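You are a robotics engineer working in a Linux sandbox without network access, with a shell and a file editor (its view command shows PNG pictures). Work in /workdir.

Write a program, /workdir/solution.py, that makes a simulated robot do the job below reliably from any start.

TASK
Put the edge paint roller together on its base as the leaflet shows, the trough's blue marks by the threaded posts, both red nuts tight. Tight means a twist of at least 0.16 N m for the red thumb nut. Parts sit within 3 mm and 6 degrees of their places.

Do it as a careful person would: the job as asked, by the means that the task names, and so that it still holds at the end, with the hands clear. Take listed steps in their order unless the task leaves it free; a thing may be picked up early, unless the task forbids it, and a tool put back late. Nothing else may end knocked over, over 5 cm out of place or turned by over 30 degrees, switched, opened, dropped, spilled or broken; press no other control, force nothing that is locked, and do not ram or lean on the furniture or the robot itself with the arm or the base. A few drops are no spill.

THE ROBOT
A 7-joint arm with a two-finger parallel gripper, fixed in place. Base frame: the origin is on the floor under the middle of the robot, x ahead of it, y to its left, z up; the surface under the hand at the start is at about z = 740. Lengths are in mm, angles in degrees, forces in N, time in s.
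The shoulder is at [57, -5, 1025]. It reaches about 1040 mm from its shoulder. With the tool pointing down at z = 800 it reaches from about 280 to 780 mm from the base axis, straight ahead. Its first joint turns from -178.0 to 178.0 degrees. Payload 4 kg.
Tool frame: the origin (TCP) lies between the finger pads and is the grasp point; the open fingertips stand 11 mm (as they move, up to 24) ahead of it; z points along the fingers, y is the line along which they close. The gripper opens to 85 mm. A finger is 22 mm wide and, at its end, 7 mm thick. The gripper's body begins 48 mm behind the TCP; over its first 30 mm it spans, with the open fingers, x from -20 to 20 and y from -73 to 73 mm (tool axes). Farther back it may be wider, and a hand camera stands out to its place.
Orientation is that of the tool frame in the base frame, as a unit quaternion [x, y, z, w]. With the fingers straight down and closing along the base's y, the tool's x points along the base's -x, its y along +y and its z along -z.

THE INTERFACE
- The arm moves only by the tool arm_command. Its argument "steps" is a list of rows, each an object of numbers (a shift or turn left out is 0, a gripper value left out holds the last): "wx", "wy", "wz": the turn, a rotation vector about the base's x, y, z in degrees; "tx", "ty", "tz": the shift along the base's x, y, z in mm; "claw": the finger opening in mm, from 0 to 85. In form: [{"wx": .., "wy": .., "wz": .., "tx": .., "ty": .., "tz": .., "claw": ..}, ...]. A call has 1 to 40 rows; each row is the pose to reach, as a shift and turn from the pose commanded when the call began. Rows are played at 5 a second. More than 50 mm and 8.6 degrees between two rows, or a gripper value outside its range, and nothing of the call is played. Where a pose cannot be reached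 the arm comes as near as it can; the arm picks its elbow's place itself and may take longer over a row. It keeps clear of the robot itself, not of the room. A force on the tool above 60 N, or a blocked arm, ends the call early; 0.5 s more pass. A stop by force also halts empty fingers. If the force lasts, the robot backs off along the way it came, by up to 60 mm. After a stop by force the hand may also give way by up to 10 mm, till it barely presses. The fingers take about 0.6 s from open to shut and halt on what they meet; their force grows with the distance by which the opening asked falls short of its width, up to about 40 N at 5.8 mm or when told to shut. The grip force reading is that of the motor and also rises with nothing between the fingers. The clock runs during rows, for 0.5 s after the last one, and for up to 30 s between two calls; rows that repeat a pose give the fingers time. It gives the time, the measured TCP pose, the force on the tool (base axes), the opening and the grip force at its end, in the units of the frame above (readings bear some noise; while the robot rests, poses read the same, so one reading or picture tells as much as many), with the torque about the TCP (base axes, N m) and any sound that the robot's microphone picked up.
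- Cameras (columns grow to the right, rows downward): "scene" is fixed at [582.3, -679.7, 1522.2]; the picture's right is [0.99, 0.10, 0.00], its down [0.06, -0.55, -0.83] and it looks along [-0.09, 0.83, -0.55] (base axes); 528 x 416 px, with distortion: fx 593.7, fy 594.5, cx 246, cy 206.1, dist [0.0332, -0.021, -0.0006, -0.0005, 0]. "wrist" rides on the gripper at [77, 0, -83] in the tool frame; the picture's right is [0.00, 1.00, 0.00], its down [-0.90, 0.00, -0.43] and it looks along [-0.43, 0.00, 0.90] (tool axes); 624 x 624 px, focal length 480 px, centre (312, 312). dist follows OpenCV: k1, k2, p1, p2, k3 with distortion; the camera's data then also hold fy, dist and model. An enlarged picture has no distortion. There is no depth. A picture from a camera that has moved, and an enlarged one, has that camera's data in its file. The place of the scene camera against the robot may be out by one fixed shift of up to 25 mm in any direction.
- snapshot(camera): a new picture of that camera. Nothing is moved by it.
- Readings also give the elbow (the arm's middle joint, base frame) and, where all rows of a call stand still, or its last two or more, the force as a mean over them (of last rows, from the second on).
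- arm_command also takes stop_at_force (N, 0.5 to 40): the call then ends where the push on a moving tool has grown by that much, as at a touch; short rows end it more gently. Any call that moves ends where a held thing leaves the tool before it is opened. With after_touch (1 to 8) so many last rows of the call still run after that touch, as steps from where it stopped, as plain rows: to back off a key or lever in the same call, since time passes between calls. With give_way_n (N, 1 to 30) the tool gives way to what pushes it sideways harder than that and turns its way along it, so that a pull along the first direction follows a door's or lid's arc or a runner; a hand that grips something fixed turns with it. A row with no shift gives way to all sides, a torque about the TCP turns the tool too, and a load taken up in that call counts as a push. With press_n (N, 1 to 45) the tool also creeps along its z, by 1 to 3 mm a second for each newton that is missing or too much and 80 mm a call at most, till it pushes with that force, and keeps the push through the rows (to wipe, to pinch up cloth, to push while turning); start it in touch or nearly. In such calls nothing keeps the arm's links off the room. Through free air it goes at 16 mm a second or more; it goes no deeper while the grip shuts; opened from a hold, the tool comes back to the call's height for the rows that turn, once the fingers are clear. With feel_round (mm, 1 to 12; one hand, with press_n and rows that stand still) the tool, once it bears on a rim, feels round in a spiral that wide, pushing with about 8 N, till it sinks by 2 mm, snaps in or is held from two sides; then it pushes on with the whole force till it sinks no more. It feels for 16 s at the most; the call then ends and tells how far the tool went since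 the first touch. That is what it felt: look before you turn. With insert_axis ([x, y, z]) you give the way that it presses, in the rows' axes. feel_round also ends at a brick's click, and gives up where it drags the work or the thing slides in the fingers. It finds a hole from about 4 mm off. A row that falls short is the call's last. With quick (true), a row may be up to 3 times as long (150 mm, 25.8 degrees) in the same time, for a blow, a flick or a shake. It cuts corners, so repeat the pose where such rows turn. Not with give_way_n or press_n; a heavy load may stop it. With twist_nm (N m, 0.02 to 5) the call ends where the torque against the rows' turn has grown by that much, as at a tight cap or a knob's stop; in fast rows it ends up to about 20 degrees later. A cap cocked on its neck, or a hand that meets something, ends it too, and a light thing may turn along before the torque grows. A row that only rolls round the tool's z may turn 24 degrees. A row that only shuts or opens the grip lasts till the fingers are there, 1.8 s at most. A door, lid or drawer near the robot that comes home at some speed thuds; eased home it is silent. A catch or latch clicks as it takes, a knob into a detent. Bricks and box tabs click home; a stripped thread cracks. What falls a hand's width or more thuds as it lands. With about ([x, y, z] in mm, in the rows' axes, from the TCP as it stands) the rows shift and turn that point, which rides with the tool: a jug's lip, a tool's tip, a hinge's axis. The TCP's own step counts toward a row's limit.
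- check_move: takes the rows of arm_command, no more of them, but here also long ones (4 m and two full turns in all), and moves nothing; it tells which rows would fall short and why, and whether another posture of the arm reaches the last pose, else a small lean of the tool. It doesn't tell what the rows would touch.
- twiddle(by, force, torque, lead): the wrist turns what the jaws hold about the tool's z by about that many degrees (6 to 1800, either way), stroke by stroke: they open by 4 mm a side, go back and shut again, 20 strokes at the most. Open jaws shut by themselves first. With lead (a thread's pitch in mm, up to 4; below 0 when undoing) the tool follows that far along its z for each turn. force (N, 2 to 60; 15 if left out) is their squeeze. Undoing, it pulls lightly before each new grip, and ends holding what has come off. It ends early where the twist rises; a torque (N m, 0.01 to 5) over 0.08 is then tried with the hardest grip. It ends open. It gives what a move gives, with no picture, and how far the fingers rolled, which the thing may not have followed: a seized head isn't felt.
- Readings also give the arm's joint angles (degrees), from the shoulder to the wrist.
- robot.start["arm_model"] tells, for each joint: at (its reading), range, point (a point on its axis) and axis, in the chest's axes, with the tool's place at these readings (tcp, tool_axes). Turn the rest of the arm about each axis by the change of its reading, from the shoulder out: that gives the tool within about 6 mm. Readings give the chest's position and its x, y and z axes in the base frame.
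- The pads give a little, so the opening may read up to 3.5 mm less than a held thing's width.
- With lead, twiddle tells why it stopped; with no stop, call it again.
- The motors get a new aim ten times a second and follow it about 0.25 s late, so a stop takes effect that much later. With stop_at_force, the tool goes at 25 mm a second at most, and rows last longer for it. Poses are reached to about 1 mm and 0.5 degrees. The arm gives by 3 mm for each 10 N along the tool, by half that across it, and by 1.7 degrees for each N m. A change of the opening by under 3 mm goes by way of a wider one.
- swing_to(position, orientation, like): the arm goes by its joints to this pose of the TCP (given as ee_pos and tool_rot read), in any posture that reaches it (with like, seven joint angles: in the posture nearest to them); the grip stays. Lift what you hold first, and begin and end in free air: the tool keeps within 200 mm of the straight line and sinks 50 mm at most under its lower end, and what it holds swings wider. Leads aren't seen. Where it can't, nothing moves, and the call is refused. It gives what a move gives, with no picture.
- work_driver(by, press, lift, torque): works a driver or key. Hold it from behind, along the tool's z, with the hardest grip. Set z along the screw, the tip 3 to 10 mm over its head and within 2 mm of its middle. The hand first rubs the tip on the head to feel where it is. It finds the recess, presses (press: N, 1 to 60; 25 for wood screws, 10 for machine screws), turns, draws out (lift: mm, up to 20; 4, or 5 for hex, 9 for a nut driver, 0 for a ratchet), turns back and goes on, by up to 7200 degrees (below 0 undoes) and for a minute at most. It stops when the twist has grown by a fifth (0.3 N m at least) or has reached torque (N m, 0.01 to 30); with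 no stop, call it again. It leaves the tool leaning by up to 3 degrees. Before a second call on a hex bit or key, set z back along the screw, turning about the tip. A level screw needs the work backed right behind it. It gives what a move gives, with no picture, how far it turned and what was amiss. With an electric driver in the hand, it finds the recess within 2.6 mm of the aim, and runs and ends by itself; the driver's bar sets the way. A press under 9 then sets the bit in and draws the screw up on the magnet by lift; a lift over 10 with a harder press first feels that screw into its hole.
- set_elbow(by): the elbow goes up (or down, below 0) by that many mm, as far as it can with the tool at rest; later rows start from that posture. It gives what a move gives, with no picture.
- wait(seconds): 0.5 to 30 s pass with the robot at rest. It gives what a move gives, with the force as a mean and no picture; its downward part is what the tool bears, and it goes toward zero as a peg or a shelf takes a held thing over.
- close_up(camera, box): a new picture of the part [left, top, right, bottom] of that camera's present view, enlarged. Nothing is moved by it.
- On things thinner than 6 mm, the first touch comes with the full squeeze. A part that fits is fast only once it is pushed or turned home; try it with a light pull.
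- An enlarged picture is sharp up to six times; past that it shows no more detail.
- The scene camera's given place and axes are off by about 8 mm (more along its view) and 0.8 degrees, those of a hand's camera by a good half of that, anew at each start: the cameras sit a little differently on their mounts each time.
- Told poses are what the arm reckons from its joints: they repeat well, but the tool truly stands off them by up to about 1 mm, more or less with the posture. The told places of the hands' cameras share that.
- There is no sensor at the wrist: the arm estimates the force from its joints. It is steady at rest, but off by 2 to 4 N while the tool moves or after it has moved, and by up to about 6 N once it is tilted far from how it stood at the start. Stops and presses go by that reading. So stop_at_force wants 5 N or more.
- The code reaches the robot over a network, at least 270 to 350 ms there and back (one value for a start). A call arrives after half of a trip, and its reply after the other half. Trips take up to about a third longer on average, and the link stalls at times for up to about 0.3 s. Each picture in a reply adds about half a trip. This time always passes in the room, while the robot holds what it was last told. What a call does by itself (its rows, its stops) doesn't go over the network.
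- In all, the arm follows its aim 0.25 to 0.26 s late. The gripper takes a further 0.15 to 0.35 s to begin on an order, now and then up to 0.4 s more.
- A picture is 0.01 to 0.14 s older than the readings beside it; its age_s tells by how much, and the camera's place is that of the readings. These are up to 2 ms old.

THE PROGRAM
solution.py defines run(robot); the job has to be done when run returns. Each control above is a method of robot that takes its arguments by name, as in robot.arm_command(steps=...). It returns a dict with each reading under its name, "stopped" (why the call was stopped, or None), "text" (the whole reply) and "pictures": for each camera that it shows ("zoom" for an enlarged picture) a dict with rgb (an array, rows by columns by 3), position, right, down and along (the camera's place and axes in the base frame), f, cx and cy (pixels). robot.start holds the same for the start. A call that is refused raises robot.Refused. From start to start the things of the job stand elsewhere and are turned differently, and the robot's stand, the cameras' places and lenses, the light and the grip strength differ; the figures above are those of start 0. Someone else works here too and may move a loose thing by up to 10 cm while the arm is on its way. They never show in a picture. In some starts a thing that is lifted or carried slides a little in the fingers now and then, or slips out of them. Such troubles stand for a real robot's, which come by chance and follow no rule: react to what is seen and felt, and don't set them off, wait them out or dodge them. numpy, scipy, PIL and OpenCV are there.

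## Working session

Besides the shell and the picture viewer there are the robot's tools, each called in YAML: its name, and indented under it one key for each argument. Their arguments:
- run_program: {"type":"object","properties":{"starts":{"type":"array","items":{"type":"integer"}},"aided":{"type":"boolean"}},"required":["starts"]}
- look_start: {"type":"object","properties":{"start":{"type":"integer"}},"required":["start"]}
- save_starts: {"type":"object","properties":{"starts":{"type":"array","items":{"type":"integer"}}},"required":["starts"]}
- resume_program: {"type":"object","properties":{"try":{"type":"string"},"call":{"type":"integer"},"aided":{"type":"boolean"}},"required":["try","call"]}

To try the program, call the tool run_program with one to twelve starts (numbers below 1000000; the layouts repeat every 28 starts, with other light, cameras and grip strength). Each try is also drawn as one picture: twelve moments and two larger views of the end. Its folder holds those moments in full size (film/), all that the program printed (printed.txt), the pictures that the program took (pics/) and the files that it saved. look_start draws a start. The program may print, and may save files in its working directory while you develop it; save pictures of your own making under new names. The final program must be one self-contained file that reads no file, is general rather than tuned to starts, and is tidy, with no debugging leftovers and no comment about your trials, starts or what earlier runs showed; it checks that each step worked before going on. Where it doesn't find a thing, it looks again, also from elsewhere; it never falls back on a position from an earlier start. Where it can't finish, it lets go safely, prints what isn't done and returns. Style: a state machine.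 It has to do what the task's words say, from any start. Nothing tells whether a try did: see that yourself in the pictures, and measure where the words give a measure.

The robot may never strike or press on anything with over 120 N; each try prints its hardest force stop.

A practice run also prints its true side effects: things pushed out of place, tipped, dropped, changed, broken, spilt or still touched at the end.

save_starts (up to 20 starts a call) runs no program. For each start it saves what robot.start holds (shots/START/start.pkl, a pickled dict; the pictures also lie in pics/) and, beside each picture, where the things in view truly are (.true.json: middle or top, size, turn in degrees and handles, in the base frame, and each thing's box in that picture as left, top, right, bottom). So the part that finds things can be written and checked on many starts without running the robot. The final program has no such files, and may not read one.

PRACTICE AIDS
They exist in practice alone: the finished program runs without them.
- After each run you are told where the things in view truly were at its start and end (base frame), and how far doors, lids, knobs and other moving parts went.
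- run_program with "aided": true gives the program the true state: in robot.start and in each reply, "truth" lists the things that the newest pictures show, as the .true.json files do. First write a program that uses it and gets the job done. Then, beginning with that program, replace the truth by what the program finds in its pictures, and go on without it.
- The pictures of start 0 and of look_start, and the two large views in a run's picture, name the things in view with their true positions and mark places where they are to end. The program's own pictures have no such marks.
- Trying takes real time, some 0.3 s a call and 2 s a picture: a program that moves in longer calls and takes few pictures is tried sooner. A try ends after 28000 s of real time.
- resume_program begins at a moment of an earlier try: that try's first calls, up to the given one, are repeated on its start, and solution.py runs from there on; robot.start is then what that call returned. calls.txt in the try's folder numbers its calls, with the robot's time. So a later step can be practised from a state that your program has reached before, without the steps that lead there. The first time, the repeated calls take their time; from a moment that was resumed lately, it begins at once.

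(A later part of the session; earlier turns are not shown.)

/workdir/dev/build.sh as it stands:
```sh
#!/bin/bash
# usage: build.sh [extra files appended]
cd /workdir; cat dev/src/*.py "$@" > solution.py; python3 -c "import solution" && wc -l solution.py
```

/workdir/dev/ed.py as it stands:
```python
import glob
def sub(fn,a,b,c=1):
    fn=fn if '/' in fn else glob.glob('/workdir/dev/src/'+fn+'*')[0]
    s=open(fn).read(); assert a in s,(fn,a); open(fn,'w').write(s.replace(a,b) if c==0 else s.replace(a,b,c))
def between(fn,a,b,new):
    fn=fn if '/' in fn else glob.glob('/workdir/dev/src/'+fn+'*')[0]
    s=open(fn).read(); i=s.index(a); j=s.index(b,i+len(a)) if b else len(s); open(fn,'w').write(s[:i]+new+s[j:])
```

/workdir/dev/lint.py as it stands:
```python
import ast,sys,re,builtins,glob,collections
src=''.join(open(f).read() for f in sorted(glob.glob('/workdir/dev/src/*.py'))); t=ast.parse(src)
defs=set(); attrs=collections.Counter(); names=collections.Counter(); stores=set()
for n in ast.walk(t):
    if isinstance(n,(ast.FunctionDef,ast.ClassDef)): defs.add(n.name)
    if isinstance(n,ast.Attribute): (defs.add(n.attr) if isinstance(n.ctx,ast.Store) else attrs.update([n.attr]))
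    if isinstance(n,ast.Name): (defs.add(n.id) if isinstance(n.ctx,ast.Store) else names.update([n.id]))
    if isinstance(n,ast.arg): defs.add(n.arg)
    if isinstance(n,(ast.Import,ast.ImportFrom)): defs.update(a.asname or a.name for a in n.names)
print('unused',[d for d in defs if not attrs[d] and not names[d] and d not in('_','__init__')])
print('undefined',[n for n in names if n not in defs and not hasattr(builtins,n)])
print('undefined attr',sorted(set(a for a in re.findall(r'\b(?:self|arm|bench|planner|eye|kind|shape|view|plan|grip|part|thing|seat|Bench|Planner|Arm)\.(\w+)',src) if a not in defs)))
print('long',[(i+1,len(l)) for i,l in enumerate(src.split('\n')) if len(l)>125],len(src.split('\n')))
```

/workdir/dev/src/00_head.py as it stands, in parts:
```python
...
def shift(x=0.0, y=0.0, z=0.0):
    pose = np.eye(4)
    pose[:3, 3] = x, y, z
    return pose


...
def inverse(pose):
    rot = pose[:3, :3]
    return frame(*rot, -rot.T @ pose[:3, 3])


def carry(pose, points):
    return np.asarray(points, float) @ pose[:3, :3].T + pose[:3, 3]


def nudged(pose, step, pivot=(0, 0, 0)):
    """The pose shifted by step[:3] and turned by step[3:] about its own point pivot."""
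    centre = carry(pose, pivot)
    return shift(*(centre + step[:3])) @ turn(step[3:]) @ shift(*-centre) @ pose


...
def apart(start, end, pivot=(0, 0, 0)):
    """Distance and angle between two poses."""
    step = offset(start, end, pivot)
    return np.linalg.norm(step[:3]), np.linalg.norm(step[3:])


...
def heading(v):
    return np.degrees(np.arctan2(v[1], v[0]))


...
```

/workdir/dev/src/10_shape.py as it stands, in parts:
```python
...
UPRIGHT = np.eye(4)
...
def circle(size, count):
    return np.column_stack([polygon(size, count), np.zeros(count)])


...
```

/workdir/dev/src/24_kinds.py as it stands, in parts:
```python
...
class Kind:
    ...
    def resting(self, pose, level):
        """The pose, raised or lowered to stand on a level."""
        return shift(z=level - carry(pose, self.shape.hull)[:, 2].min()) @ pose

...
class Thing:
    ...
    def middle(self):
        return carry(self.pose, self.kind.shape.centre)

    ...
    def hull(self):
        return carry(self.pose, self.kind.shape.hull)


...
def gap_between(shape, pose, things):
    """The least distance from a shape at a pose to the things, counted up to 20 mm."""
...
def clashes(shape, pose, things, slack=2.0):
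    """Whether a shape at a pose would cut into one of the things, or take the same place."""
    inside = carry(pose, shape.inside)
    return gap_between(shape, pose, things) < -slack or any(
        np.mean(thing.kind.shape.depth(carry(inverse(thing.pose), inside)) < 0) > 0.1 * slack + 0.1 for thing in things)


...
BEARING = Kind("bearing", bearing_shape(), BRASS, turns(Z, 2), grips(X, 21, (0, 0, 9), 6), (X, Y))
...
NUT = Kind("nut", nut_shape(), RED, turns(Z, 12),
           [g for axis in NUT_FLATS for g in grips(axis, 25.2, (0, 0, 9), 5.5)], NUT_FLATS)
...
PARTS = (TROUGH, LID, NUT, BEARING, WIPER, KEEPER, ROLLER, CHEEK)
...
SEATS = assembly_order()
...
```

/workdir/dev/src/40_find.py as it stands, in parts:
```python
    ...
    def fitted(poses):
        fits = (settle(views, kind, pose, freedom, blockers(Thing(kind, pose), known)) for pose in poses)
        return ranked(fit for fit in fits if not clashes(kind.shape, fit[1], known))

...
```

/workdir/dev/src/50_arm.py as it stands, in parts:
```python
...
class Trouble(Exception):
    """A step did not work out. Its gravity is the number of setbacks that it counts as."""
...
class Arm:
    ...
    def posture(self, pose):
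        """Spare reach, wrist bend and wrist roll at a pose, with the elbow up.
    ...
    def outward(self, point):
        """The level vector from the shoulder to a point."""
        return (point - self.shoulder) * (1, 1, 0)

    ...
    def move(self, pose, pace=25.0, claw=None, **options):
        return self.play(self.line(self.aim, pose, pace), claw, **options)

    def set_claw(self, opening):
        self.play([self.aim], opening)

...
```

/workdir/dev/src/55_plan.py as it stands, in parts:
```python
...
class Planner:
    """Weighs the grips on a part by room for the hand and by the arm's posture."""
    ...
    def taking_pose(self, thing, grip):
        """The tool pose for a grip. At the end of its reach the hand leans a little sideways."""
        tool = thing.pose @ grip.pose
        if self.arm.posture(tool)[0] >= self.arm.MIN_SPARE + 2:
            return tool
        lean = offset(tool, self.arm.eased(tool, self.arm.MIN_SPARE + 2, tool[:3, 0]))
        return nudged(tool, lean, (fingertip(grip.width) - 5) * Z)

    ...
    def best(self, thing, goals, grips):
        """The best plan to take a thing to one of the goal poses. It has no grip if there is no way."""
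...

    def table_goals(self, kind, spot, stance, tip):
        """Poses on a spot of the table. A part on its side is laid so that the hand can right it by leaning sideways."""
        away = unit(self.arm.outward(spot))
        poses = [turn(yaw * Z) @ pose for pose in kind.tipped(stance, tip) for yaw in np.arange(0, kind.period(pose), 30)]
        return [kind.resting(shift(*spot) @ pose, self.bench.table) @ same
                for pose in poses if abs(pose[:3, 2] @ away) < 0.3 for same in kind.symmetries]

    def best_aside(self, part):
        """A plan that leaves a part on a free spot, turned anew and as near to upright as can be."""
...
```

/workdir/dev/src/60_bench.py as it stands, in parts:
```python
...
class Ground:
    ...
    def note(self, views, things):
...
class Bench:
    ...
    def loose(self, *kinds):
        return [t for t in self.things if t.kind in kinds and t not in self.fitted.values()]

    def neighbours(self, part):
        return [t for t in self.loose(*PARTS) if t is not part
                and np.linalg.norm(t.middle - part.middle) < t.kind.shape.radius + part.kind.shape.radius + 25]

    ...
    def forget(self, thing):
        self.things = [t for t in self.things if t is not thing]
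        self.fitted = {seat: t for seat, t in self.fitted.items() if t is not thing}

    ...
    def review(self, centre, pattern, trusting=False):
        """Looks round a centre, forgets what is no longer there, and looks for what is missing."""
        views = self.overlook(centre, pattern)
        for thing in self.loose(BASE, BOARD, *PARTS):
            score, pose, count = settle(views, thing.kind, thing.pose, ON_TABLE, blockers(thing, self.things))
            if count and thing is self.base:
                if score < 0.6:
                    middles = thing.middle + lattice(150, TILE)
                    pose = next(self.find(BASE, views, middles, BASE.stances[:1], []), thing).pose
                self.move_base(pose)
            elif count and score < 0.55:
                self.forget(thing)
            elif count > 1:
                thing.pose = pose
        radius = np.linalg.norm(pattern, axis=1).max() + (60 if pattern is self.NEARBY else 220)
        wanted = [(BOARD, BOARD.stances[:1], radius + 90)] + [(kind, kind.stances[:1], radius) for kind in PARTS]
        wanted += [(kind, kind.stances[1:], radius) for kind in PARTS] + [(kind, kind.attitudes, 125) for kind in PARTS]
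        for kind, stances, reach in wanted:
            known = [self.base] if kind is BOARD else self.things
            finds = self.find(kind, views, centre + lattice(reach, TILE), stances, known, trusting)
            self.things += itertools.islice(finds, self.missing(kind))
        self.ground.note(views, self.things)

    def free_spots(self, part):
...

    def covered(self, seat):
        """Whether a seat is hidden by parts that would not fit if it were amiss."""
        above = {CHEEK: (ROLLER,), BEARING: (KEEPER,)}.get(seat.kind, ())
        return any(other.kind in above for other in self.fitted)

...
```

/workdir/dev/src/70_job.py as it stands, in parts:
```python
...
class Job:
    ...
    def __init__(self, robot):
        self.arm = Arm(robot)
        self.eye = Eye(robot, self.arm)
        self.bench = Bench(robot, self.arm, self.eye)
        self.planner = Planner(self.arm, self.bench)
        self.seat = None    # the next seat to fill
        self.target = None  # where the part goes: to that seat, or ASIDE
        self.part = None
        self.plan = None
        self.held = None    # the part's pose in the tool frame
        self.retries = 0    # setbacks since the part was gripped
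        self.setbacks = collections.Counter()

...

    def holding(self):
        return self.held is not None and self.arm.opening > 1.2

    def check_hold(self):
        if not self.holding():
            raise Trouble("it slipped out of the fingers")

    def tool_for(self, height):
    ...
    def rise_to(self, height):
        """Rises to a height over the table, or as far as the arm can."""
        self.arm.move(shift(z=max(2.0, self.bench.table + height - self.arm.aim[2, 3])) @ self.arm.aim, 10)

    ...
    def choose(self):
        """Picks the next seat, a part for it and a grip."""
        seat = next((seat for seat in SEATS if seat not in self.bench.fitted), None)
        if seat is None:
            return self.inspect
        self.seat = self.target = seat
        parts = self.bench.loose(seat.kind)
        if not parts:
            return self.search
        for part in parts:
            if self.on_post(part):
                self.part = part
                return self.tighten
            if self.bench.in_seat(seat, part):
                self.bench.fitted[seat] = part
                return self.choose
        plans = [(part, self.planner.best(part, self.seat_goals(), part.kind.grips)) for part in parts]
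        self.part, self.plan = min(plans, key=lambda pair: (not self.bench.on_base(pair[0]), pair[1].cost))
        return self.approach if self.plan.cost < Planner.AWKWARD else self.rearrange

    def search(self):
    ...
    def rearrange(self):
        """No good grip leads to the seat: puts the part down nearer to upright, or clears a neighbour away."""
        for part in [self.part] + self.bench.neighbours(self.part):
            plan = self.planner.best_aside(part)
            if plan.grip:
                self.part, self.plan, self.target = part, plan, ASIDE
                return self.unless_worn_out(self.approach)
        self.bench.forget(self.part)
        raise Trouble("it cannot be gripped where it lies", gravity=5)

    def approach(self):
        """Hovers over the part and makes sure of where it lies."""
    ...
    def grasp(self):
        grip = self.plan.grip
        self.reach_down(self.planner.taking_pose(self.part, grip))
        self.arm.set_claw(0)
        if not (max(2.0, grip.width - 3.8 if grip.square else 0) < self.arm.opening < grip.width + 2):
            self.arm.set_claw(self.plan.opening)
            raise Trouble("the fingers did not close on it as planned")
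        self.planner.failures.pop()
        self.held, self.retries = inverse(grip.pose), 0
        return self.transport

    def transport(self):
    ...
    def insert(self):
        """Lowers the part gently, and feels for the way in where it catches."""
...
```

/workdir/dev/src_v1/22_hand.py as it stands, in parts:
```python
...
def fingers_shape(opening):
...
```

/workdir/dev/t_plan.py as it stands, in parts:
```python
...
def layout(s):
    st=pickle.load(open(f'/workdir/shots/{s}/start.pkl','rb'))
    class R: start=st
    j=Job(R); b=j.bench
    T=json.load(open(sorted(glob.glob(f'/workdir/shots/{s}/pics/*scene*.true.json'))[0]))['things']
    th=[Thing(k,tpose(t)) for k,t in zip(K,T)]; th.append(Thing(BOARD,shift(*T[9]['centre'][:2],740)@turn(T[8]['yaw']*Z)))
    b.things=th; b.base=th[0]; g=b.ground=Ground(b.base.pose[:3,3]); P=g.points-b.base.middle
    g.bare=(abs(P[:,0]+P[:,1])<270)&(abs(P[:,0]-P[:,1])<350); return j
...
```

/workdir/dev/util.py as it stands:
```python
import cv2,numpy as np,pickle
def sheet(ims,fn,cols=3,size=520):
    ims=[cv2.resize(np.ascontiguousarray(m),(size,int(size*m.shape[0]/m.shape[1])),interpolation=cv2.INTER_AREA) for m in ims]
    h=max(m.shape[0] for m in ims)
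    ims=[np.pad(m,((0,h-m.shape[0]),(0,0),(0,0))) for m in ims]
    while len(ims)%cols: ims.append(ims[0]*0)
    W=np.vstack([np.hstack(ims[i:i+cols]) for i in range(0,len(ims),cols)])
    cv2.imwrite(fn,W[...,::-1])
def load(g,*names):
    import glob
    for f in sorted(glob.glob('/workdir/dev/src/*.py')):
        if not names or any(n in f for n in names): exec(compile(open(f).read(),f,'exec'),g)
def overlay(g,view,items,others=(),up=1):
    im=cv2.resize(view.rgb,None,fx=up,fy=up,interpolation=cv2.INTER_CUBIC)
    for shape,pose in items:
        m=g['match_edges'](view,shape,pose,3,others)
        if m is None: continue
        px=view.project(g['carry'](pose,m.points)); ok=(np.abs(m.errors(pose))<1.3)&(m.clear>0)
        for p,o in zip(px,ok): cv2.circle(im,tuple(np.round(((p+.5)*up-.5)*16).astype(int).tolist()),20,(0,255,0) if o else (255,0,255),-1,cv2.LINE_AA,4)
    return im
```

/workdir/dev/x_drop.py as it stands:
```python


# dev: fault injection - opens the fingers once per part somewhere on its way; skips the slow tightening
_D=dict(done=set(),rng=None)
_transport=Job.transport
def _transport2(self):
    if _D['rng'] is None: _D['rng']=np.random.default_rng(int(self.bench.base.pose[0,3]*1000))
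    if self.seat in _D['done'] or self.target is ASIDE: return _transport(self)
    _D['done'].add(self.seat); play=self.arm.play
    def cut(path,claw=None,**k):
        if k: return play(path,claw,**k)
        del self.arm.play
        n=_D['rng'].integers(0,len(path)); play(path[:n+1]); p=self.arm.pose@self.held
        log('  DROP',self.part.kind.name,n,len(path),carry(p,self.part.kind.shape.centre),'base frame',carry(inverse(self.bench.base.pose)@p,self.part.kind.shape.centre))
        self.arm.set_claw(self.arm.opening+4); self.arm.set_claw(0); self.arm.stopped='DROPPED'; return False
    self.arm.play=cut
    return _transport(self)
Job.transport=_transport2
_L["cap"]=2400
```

View /workdir/dev/o.png

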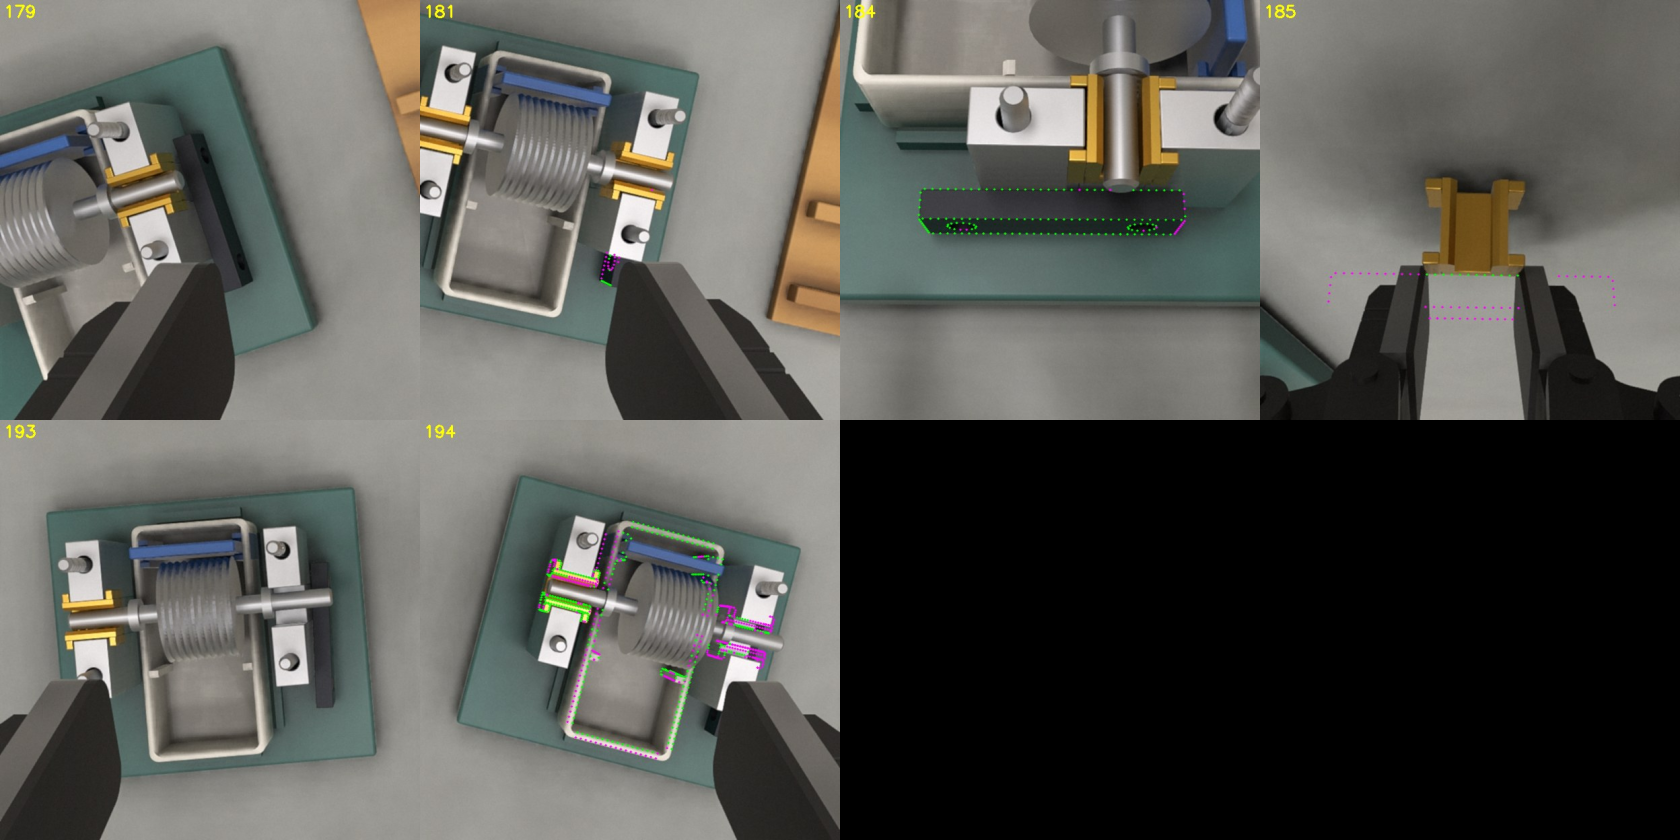

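```bash
cd /workdir; cat > /tmp/e5.py <<'EOF'
import sys; sys.path.insert(0,'/workdir/dev')
from ed import *
sub('55_','''    def table_goals(self''','''    def way_out(self, thing, grip):
        """The step aside that frees a gripped thing from what hangs over it; none if it can go straight up."""
        def room(step):
            moves = [shift(*share * step) for share in (0.3, 0.6)] + [shift(*step + z * Z) for z in range(0, 64, 4)]
            return min(1.0, *(gap_between(shape, move @ thing.pose @ pose, self.others(thing)) for move in moves
                              for shape, pose in ((thing.kind.shape, UPRIGHT), (fingers, grip.pose))))

        fingers, straight = fingers_shape(round(grip.width)), 2 * Z
        if room(straight) > -1:
            return straight
        steps = [straight + step for size in (8, 18) for step in circle(size, 8)]
        return max([straight] + steps, key=lambda step: room(step) + (step is straight) - np.linalg.norm(step) / 40)

    def table_goals(self''')
sub('55_','''"""The step aside that frees a gripped thing from what hangs over it; none if it can go straight up."""''','''"""The first step with a gripped thing: straight up, or aside from what hangs over it."""''')
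sub('60_','''    def covered(self, seat):''','''    def in_the_way(self, seat):
        """The parts that lie over a seat and do not belong under or beside it."""
        pose, before = self.base.pose @ seat.pose, [self.fitted.get(other) for other in SEATS[:SEATS.index(seat)]]
        return [thing for thing in self.things if thing.kind in PARTS and thing.kind is not seat.kind
                and thing not in before
                and any(clashes(seat.kind.shape, shift(z=z) @ pose, [thing]) for z in range(0, 40, 3))]

    def covered(self, seat):''')
sub('70_','''    def holding(self):
        return self.held is not None and self.arm.opening > 1.2
''','''    def holding(self):
        """Whether the fingers hold the part, and have not closed on nothing or on a thing beside it."""
        if self.held is None or self.arm.opening < 1.2:
            return False
        fingers, others = fingers_shape(round(self.arm.opening)), self.planner.others(self.part)
        return self.arm.opening > self.width - 3 or gap_between(fingers, self.arm.pose, others) > 2
''')
sub('70_','''        self.retries = 0    #''','''        self.width = 0.0    # the opening at which it was gripped
        self.retries = 0    #''')
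sub('70_','''        self.held, self.retries = inverse(grip.pose), 0
        return self.transport
''','''        self.held, self.width, self.retries = inverse(grip.pose), self.arm.opening, 0
        step = self.planner.way_out(self.part, grip)
        if step[:2].any() and not self.arm.move(shift(*step) @ self.arm.aim, 3, stop_at_force=9):
            raise Trouble("it does not come free")
        return self.transport
''')
sub('70_','''            self.bench.forget(self.part)
        self.rise_to(135)
''','''            self.bench.forget(self.part)
            self.arm.set_claw(self.arm.opening + Planner.RELEASE)
        self.rise_to(135)
''')
sub('70_','''        return self.approach if self.plan.cost < Planner.AWKWARD else self.rearrange
''','''        return self.rearrange if self.plan.cost > Planner.AWKWARD or self.bench.in_the_way(seat) else self.approach
''')
sub('70_','''        """No good grip leads to the seat: puts the part down nearer to upright, or clears a neighbour away."""
        for part in [self.part] + self.bench.neighbours(self.part):
''','''        """No good grip leads to the seat: puts the part down nearer to upright, or clears another one away."""
        for part in self.bench.in_the_way(self.seat) or [self.part] + self.bench.neighbours(self.part):
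''')
EOF
python3 /tmp/e5.py 2>&1 | cut -c1-200 | tail -3; dev/build.sh; python3 dev/lint.py | cut -c1-200; cat dev/t_plan.py | cut -c1-250;  cat dev/resume.sh dev/x_resume.py
```

```text
2073 solution.py
unused []
undefined ['refusal', 'trouble']
undefined attr []
long [] 2074
from data import *
K=[BASE,TROUGH,CHEEK,BEARING,KEEPER,CHEEK,BEARING,KEEPER,ROLLER,WIPER,LID,NUT,NUT]
def layout(s):
    st=pickle.load(open(f'/workdir/shots/{s}/start.pkl','rb'))
    class R: start=st
    j=Job(R); b=j.bench
    T=json.load(open(sorted(glob.glob(f'/workdir/shots/{s}/pics/*scene*.true.json'))[0]))['things']
    th=[Thing(k,tpose(t)) for k,t in zip(K,T)]; th.append(Thing(BOARD,shift(*T[9]['centre'][:2],740)@turn(T[8]['yaw']*Z)))
    b.things=th; b.base=th[0]; g=b.ground=Ground(b.base.pose[:3,3]); P=g.points-b.base.middle
    g.bare=(abs(P[:,0]+P[:,1])<270)&(abs(P[:,0]-P[:,1])<350); return j
if __name__=='__main__':
  for s in range(28):
    j=layout(s); b=j.bench; pl=j.planner; o=[]; t0=time.time()
    for seat in SEATS:
        ps=[(t,pl.best(t,[b.base.pose@seat.pose@y for y in t.kind.symmetries],t.kind.grips)) for t in b.loose(seat.kind)]
        t,p=min(ps,key=lambda x:x[1].cost if x[1] else 1e9)
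        if p.grip is None: o.append(seat.kind.name[:2]+':NONE')
        else:
            a=pl.taking_pose(t,p.grip); c=p.goal@p.grip.pose
            l=[round(180-tilt(x)) for x in (a,c)]; ov=[round(j.arm.overhang(x)) for x in (a,c)]
            if p.cost>9 or max(ov)>40: o.append('%s:%d+%d%s c%.0f%s'%(seat.kind.name[:2],p.grip.width,p.opening-p.grip.width+.1,' L%d/%d'%tuple(l) if max(l) else '',p.cost,' OV%d/%d'%tuple(ov) if max(ov)>40 else ''))
        t.pose=b.base.pose@seat.pose; b.fitted[seat]=t
    if o: print(s,'|'.join(o))
#!/bin/bash
# resume.sh RUN CALL STATE [extras]
r=$1; c=$2; st=$3; shift 3
cat > /workdir/dev/x_resume.py <<F


def _begin(self):
    self.arm.read(self.arm.robot.wait(seconds=0.5),True)
    _restore(self,'/workdir/runs/$r/s%03d.pkl'%$c); _L['calls']+=1; return self.$st
Job.locate=_begin
_run2=run
def run(robot):
    robot.start=pickle.load(open('/workdir/runs/$r/start.pkl','rb')); _run2(robot)
F
/workdir/dev/build.sh dev/x_log.py "$@" dev/x_resume.py


def _begin(self):
    self.arm.read(self.arm.robot.wait(seconds=0.5),True)
    _restore(self,'/workdir/runs/025_start10/s%03d.pkl'%124); _L['calls']+=1; return self.align
Job.locate=_begin
_run2=run
def run(robot):
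    robot.start=pickle.load(open('/workdir/runs/025_start10/start.pkl','rb')); _run2(robot)
```

```bash
cd /workdir; cat > /tmp/e6.py <<'EOF'
import sys; sys.path.insert(0,'/workdir/dev')
from ed import *
between('60_','    def in_the_way(self, seat):','    def covered(self, seat):','''    def in_the_way(self, seat):
        """The parts that lie over a seat and can be lifted off."""
        pose = self.base.pose @ seat.pose
        later = [t for other, t in self.fitted.items() if SEATS.index(other) > SEATS.index(seat) and t.kind is not NUT]
        return [thing for thing in self.loose(*PARTS) + later[::-1] if thing.kind is not seat.kind
                and any(clashes(seat.kind.shape, shift(z=z) @ pose, [thing]) for z in range(0, 40, 3))]

''')
EOF
python3 /tmp/e6.py 2>&1 | cut -c1-200 | tail -3; dev/build.sh; python3 dev/lint.py | cut -c1-200; cd dev; cat > t_way.py <<'EOF'
from t_plan import *
rng=np.random.default_rng(0)
for s in range(0,28,3):
    j=layout(s); b=j.bench; o=[]; t0=time.time(); tw=0
    for t in b.things: t.pose=nudged(t.pose,np.r_[rng.normal(0,.5,3),0,0,rng.normal(0,.5)])
    for seat in SEATS:
        st=j.choose(); t=time.time(); w=j.planner.way_out(j.part,j.plan.grip); tw=max(tw,time.time()-t)
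        if st!=j.approach or w[:2].any(): o.append((seat.name,st.__name__,w))
        j.part.pose=shift(*rng.normal(0,.5,2))@b.base.pose@seat.pose; b.fitted[seat]=j.part
    print(s,o,'%.1f %.1f'%(time.time()-t0,tw))
EOF
python3 t_way.py 2>&1 | cut -c1-200 | tail; cd ..; ls runs/032_start3/s5*.pkl; sed -n 521,526p runs/032_start3/calls.txt | cut -c1-120
```

```text
2073 solution.py
unused []
undefined ['refusal', 'trouble']
undefined attr []
long [] 2074
9 [] 2.1 0.0
12 [] 2.7 0.0
Traceback (most recent call last):
  File "/workdir/dev/t_way.py", line 7, in <module>
    st=j.choose(); t=time.time(); w=j.planner.way_out(j.part,j.plan.grip); tw=max(tw,time.time()-t)
                                    ~~~~~~~~~~~~~~~~~^^^^^^^^^^^^^^^^^^^^
  File "/workdir/dev/src/55_plan.py", line 109, in way_out
    fingers, straight = fingers_shape(round(grip.width)), 2 * Z
                                            ^^^^^^^^^^
AttributeError: 'NoneType' object has no attribute 'width'
runs/032_start3/s523.pkl
runs/032_start3/s531.pkl
runs/032_start3/s585.pkl
521 1490.4 s close_up
522 1494.1 s arm_command
523 1494.5 s close_up
524 1507.7 s arm_command
525 1508.1 s close_up
526 1511.9 s arm_command
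```

```bash
cd /workdir/dev; cat > t_way.py <<'EOF'
from t_plan import *
rng=np.random.default_rng(0)
for s in list(range(0,28,3))+list(range(28)):
    j=layout(s); b=j.bench; o=[]; t0=time.time(); tw=0; N={}
    for t in b.things: N[t]=np.r_[rng.normal(0,.5,3),0,0,rng.normal(0,.5)]; t.pose=nudged(t.pose,N[t])
    for seat in SEATS:
        st=j.choose(); t=time.time(); w=j.planner.way_out(j.part,j.plan.grip) if j.plan.grip else np.zeros(3); tw=max(tw,time.time()-t)
        if st!=j.approach or w[:2].any() or j.plan.cost>20: o.append((seat.name,st.__name__,w.round(),'%.0f'%j.plan.cost,N[j.part][2].round(1),N[b.things[-1]][2].round(1),N[b.base][2].round(1)))
        j.part.pose=shift(*rng.normal(0,.5,2))@b.base.pose@seat.pose; b.fitted[seat]=j.part
    if o: print(s,o,'%.1f %.1f'%(time.time()-t0,tw))
EOF
python3 t_way.py 2>&1 | sed 's/np.float64//g; s/array//g' | cut -c1-200 | tail -20
```

```text
15 [('right bearing', 'rearrange', ([0., 0., 0.]), 'inf', (-0.6), (-0.2), (-0.7))] 3.4 0.0
15 [('right bearing', 'approach', ([0., 0., 2.]), '20', (0.5), (0.2), (-0.4))] 3.3 0.0
```

```bash
cd /workdir/dev; python3 - <<'EOF' 2>&1 | cut -c1-200 | tail -40
from t_plan import *
j=layout(15); b=j.bench
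for t in b.loose(BEARING):
    print(t.middle.round(), heading(t.pose[:3,0]).round(), carry(inverse(b.base.pose),t.middle).round(), np.linalg.norm(j.arm.outward(t.middle)), heading(j.arm.outward(t.middle)))
    for seat in SEATS[3:5]:
        p=j.planner.best(t,[b.base.pose@seat.pose@y for y in t.kind.symmetries],t.kind.grips); a=j.planner.taking_pose(t,p.grip)
        print('  ',p.cost,p.opening,j.arm.posture(a),apart(a,t.pose@p.grip.pose))
    p=j.planner.best_aside(t); print('  aside',p.cost,p.grip.width)
EOF
python3 t_plan.py | cut -c1-200
```

```text
[524. 371. 748.] -19.0 [-126.   20.    8.] 593.9919213053322 38.648961927810625
   3.8401792647172948 37 (np.float64(138.82229404186103), np.float64(52.73358276400871), np.float64(-147.6489619278106)) (np.float64(0.0), np.float64(0.0))
   3.235169168264453 37 (np.float64(138.82229404186103), np.float64(52.73358276400871), np.float64(-147.6489619278106)) (np.float64(0.0), np.float64(0.0))
  aside 3.080047824989406 21
[728. 365. 748.] -153.0 [ 10. 172.   8.] 761.1162135810798 28.654533537164557
   20.268921377206965 31 (np.float64(9.482845748707064), np.float64(76.78839607803472), np.float64(-91.77469389805623)) (np.float64(2.2098339808772636), np.float64(6.5))
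   19.66391128075412 31 (np.float64(9.482845748707064), np.float64(76.78839607803472), np.float64(-91.77469389805623)) (np.float64(2.2098339808772636), np.float64(6.5))
  aside 19.108789937479074 21
0 tr:52+16 c9 OV105/0|ch:68+16 L8/8 c9
1 be:21+16 L8/8 c12 OV79/0
2 tr:52+16 c8 OV50/0
4 ch:68+16 L8/8 c9
7 tr:52+16 c9 OV78/0
11 be:21+16 c10
12 tr:52+16 c9 OV71/0|be:21+16 L8/8 c10
13 ch:68+16 L8/8 c10
15 be:21+10 L6/0 c20
20 tr:52+16 c8 OV89/0|ch:68+16 L8/8 c11
21 be:21+16 L15/15 c19 OV109/0
22 tr:52+16 c7 OV46/0
25 tr:52+16 c9 OV114/0
27 ch:68+16 L15/15 c12
```

```bash
cd /workdir; cat > /tmp/e7.py <<'EOF'
import sys; sys.path.insert(0,'/workdir/dev')
from ed import *
sub('60_','''        self.ground.note(views, self.things)
''','''        for thing in self.loose(*PARTS):
            thing.pose = thing.kind.resting(thing.pose, max(self.table, thing.hull[:, 2].min()))
        self.ground.note(views, self.things)
''')
EOF
python3 /tmp/e7.py 2>&1 | cut -c1-200 | tail -3; dev/resume.sh 032_start3 523 choose dev/x_drop.py
```

```text
2225 solution.py
```

resume_program:
  try: "032_start3"
  call: 523
  aided: true

```text
start 3: the program crashed; ended at 1496 s after 1 calls; force stops 0; side effects: none; picture: runs/033_start3/film.png
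truly, at the start (base frame, mm): roller base middle [435.0, 363.0, 780.0], turned -48.0 degrees; white paint trough middle [247.0, 344.0, 755.0], turned -116.0 degrees; roller cheek middle [296.0, 497.0, 763.0], turned -59.0 degrees; brass bearing middle [408.0, 592.0, 748.0], turned 68.0 degrees; black bearing keeper middle [545.0, 232.0, 758.0], turned -49.0 degrees; roller cheek middle [536.0, 432.0, 763.0], turned -134.0 degrees; brass bearing middle [379.0, 481.0, 748.0], turned -116.0 degrees; black bearing keeper middle [586.0, 184.0, 758.0], turned -49.0 degrees; grooved roller middle [690.0, 316.0, 768.0], turned -49.0 degrees; blue wiper middle [626.0, 260.0, 767.0], turned 41.0 degrees; trough lid middle [323.0, 234.0, 752.0], turned 143.0 degrees; red thumb nut middle [453.0, 117.0, 747.0], turned 23.0 degrees; red thumb nut middle [594.0, 69.0, 747.0], turned -6.0 degrees; roller parts board middle [626.0, 260.0, 750.0], turned -49.0 degrees
truly, at the end (base frame, mm): roller base middle [435.0, 363.0, 780.0], turned -48.0 degrees; white paint trough middle [435.0, 362.0, 769.0], turned -48.0 degrees; roller cheek middle [417.0, 403.0, 777.0], turned -49.0 degrees; brass bearing middle [472.0, 340.0, 792.0], turned -50.0 degrees; black bearing keeper middle [468.0, 321.0, 762.0], turned 46.0 degrees; roller cheek middle [472.0, 340.0, 777.0], turned 131.0 degrees; brass bearing middle [417.0, 404.0, 792.0], turned -49.0 degrees; black bearing keeper middle [584.0, 181.0, 758.0], turned -49.0 degrees; grooved roller middle [444.0, 373.0, 793.0], turned -49.0 degrees; blue wiper middle [465.0, 389.0, 779.0], turned -49.0 degrees; trough lid middle [323.0, 234.0, 752.0], turned 143.0 degrees; red thumb nut middle [453.0, 117.0, 747.0], turned 23.0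 degrees; red thumb nut middle [594.0, 69.0, 747.0], turned -6.0 degrees; brass handle collar middle [222.0, 539.0, 753.0], turned -45.0 degrees; brass cap nut middle [181.0, 502.0, 760.0], turned -45.0 degrees; brass corner stud middle [254.0, 580.0, 753.0], turned -45.0 degrees
Traceback (most recent call last):
  File "solution.py", line 2225, in run
    robot.start=pickle.load(open('/workdir/runs/032_start3/start.pkl','rb')); _run2(robot)
                                                                              ~~~~~^^^^^^^
  File "solution.py", line 2189, in run
    pickle.dump(robot.start,open('start.pkl','wb')); _run(robot)
                                                     ~~~~^^^^^^^
  File "solution.py", line 2075, in run
    Job(robot).run()
    ~~~~~~~~~~~~~~^^
  File "solution.py", line 1764, in run
    state = state()
  File "solution.py", line 2221, in _begin
    _restore(self,'/workdir/runs/032_start3/s%03d.pkl'%523); _L['calls']+=1; return self.choose
    ~~~~~~~~^^^^^^^^^^^^^^^^^^^^^^^^^^^^^^^^^^^^^^^^^^^^^^^
  File "solution.py", line 2179, in _restore
    if d['plan']: j.plan=Plan(j.part.kind.grips[d['plan'][0]],*d['plan'][1:])
                              ^^^^^^^^^^^
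AttributeError: 'NoneType' object has no attribute 'kind'
```

```bash
cd /workdir; sed -i "s/    if d\['plan'\]: j.plan/    j.width=j.arm.opening\n    if d['plan'] and j.part: j.plan/" dev/x_log.py; dev/resume.sh 032_start3 523 choose dev/x_drop.py
```

```text
2226 solution.py
```

resume_program:
  try: "032_start3"
  call: 523
  aided: true

```text
start 3: the program ran to its end; ended at 2578 s after 283 calls; force stops 0; side effects: none; picture: runs/034_start3/film.png
truly, at the start (base frame, mm): roller base middle [435.0, 363.0, 780.0], turned -48.0 degrees; white paint trough middle [247.0, 344.0, 755.0], turned -116.0 degrees; roller cheek middle [296.0, 497.0, 763.0], turned -59.0 degrees; brass bearing middle [408.0, 592.0, 748.0], turned 68.0 degrees; black bearing keeper middle [545.0, 232.0, 758.0], turned -49.0 degrees; roller cheek middle [536.0, 432.0, 763.0], turned -134.0 degrees; brass bearing middle [379.0, 481.0, 748.0], turned -116.0 degrees; black bearing keeper middle [586.0, 184.0, 758.0], turned -49.0 degrees; grooved roller middle [690.0, 316.0, 768.0], turned -49.0 degrees; blue wiper middle [626.0, 260.0, 767.0], turned 41.0 degrees; trough lid middle [323.0, 234.0, 752.0], turned 143.0 degrees; red thumb nut middle [453.0, 117.0, 747.0], turned 23.0 degrees; red thumb nut middle [594.0, 69.0, 747.0], turned -6.0 degrees; roller parts board middle [626.0, 260.0, 750.0], turned -49.0 degrees
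truly, at the end (base frame, mm): roller base middle [436.0, 363.0, 780.0], turned -48.0 degrees; white paint trough middle [435.0, 362.0, 769.0], turned -48.0 degrees; roller cheek middle [417.0, 403.0, 777.0], turned -49.0 degrees; brass bearing middle [472.0, 340.0, 792.0], turned -49.0 degrees; black bearing keeper middle [416.0, 403.0, 804.0], turned 131.0 degrees; roller cheek middle [472.0, 340.0, 777.0], turned 132.0 degrees; brass bearing middle [417.0, 404.0, 792.0], turned -49.0 degrees; black bearing keeper middle [472.0, 340.0, 804.0], turned -48.0 degrees; grooved roller middle [444.0, 373.0, 793.0], turned -49.0 degrees; blue wiper middle [465.0, 389.0, 779.0], turned -49.0 degrees; trough lid middle [410.0, 340.0, 790.0], turned 132.0 degrees; red thumb nut middle [491.0, 356.0, 815.0], turned 4.0 degrees; red thumb nut middle [435.0, 419.0, 815.0], turned 25.0 degrees; brass handle collar middle [222.0, 539.0, 753.0], turned -45.0 degrees; brass cap nut middle [181.0, 502.0, 760.0], turned -45.0 degrees; brass corner stud middle [254.0, 580.0, 753.0], turned -45.0 degrees
left keeper: the arm was stopped on its way (DROPPED)
right keeper: the arm was stopped on its way (DROPPED)
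left nut: the arm was stopped on its way (DROPPED)
right nut: the arm was stopped on its way (DROPPED)
lid: the arm was stopped on its way (DROPPED)
All parts sit in their places and both nuts are tight.
```

```bash
cd /workdir; dev/build.sh dev/x_log.py
```

```text
2198 solution.py
```

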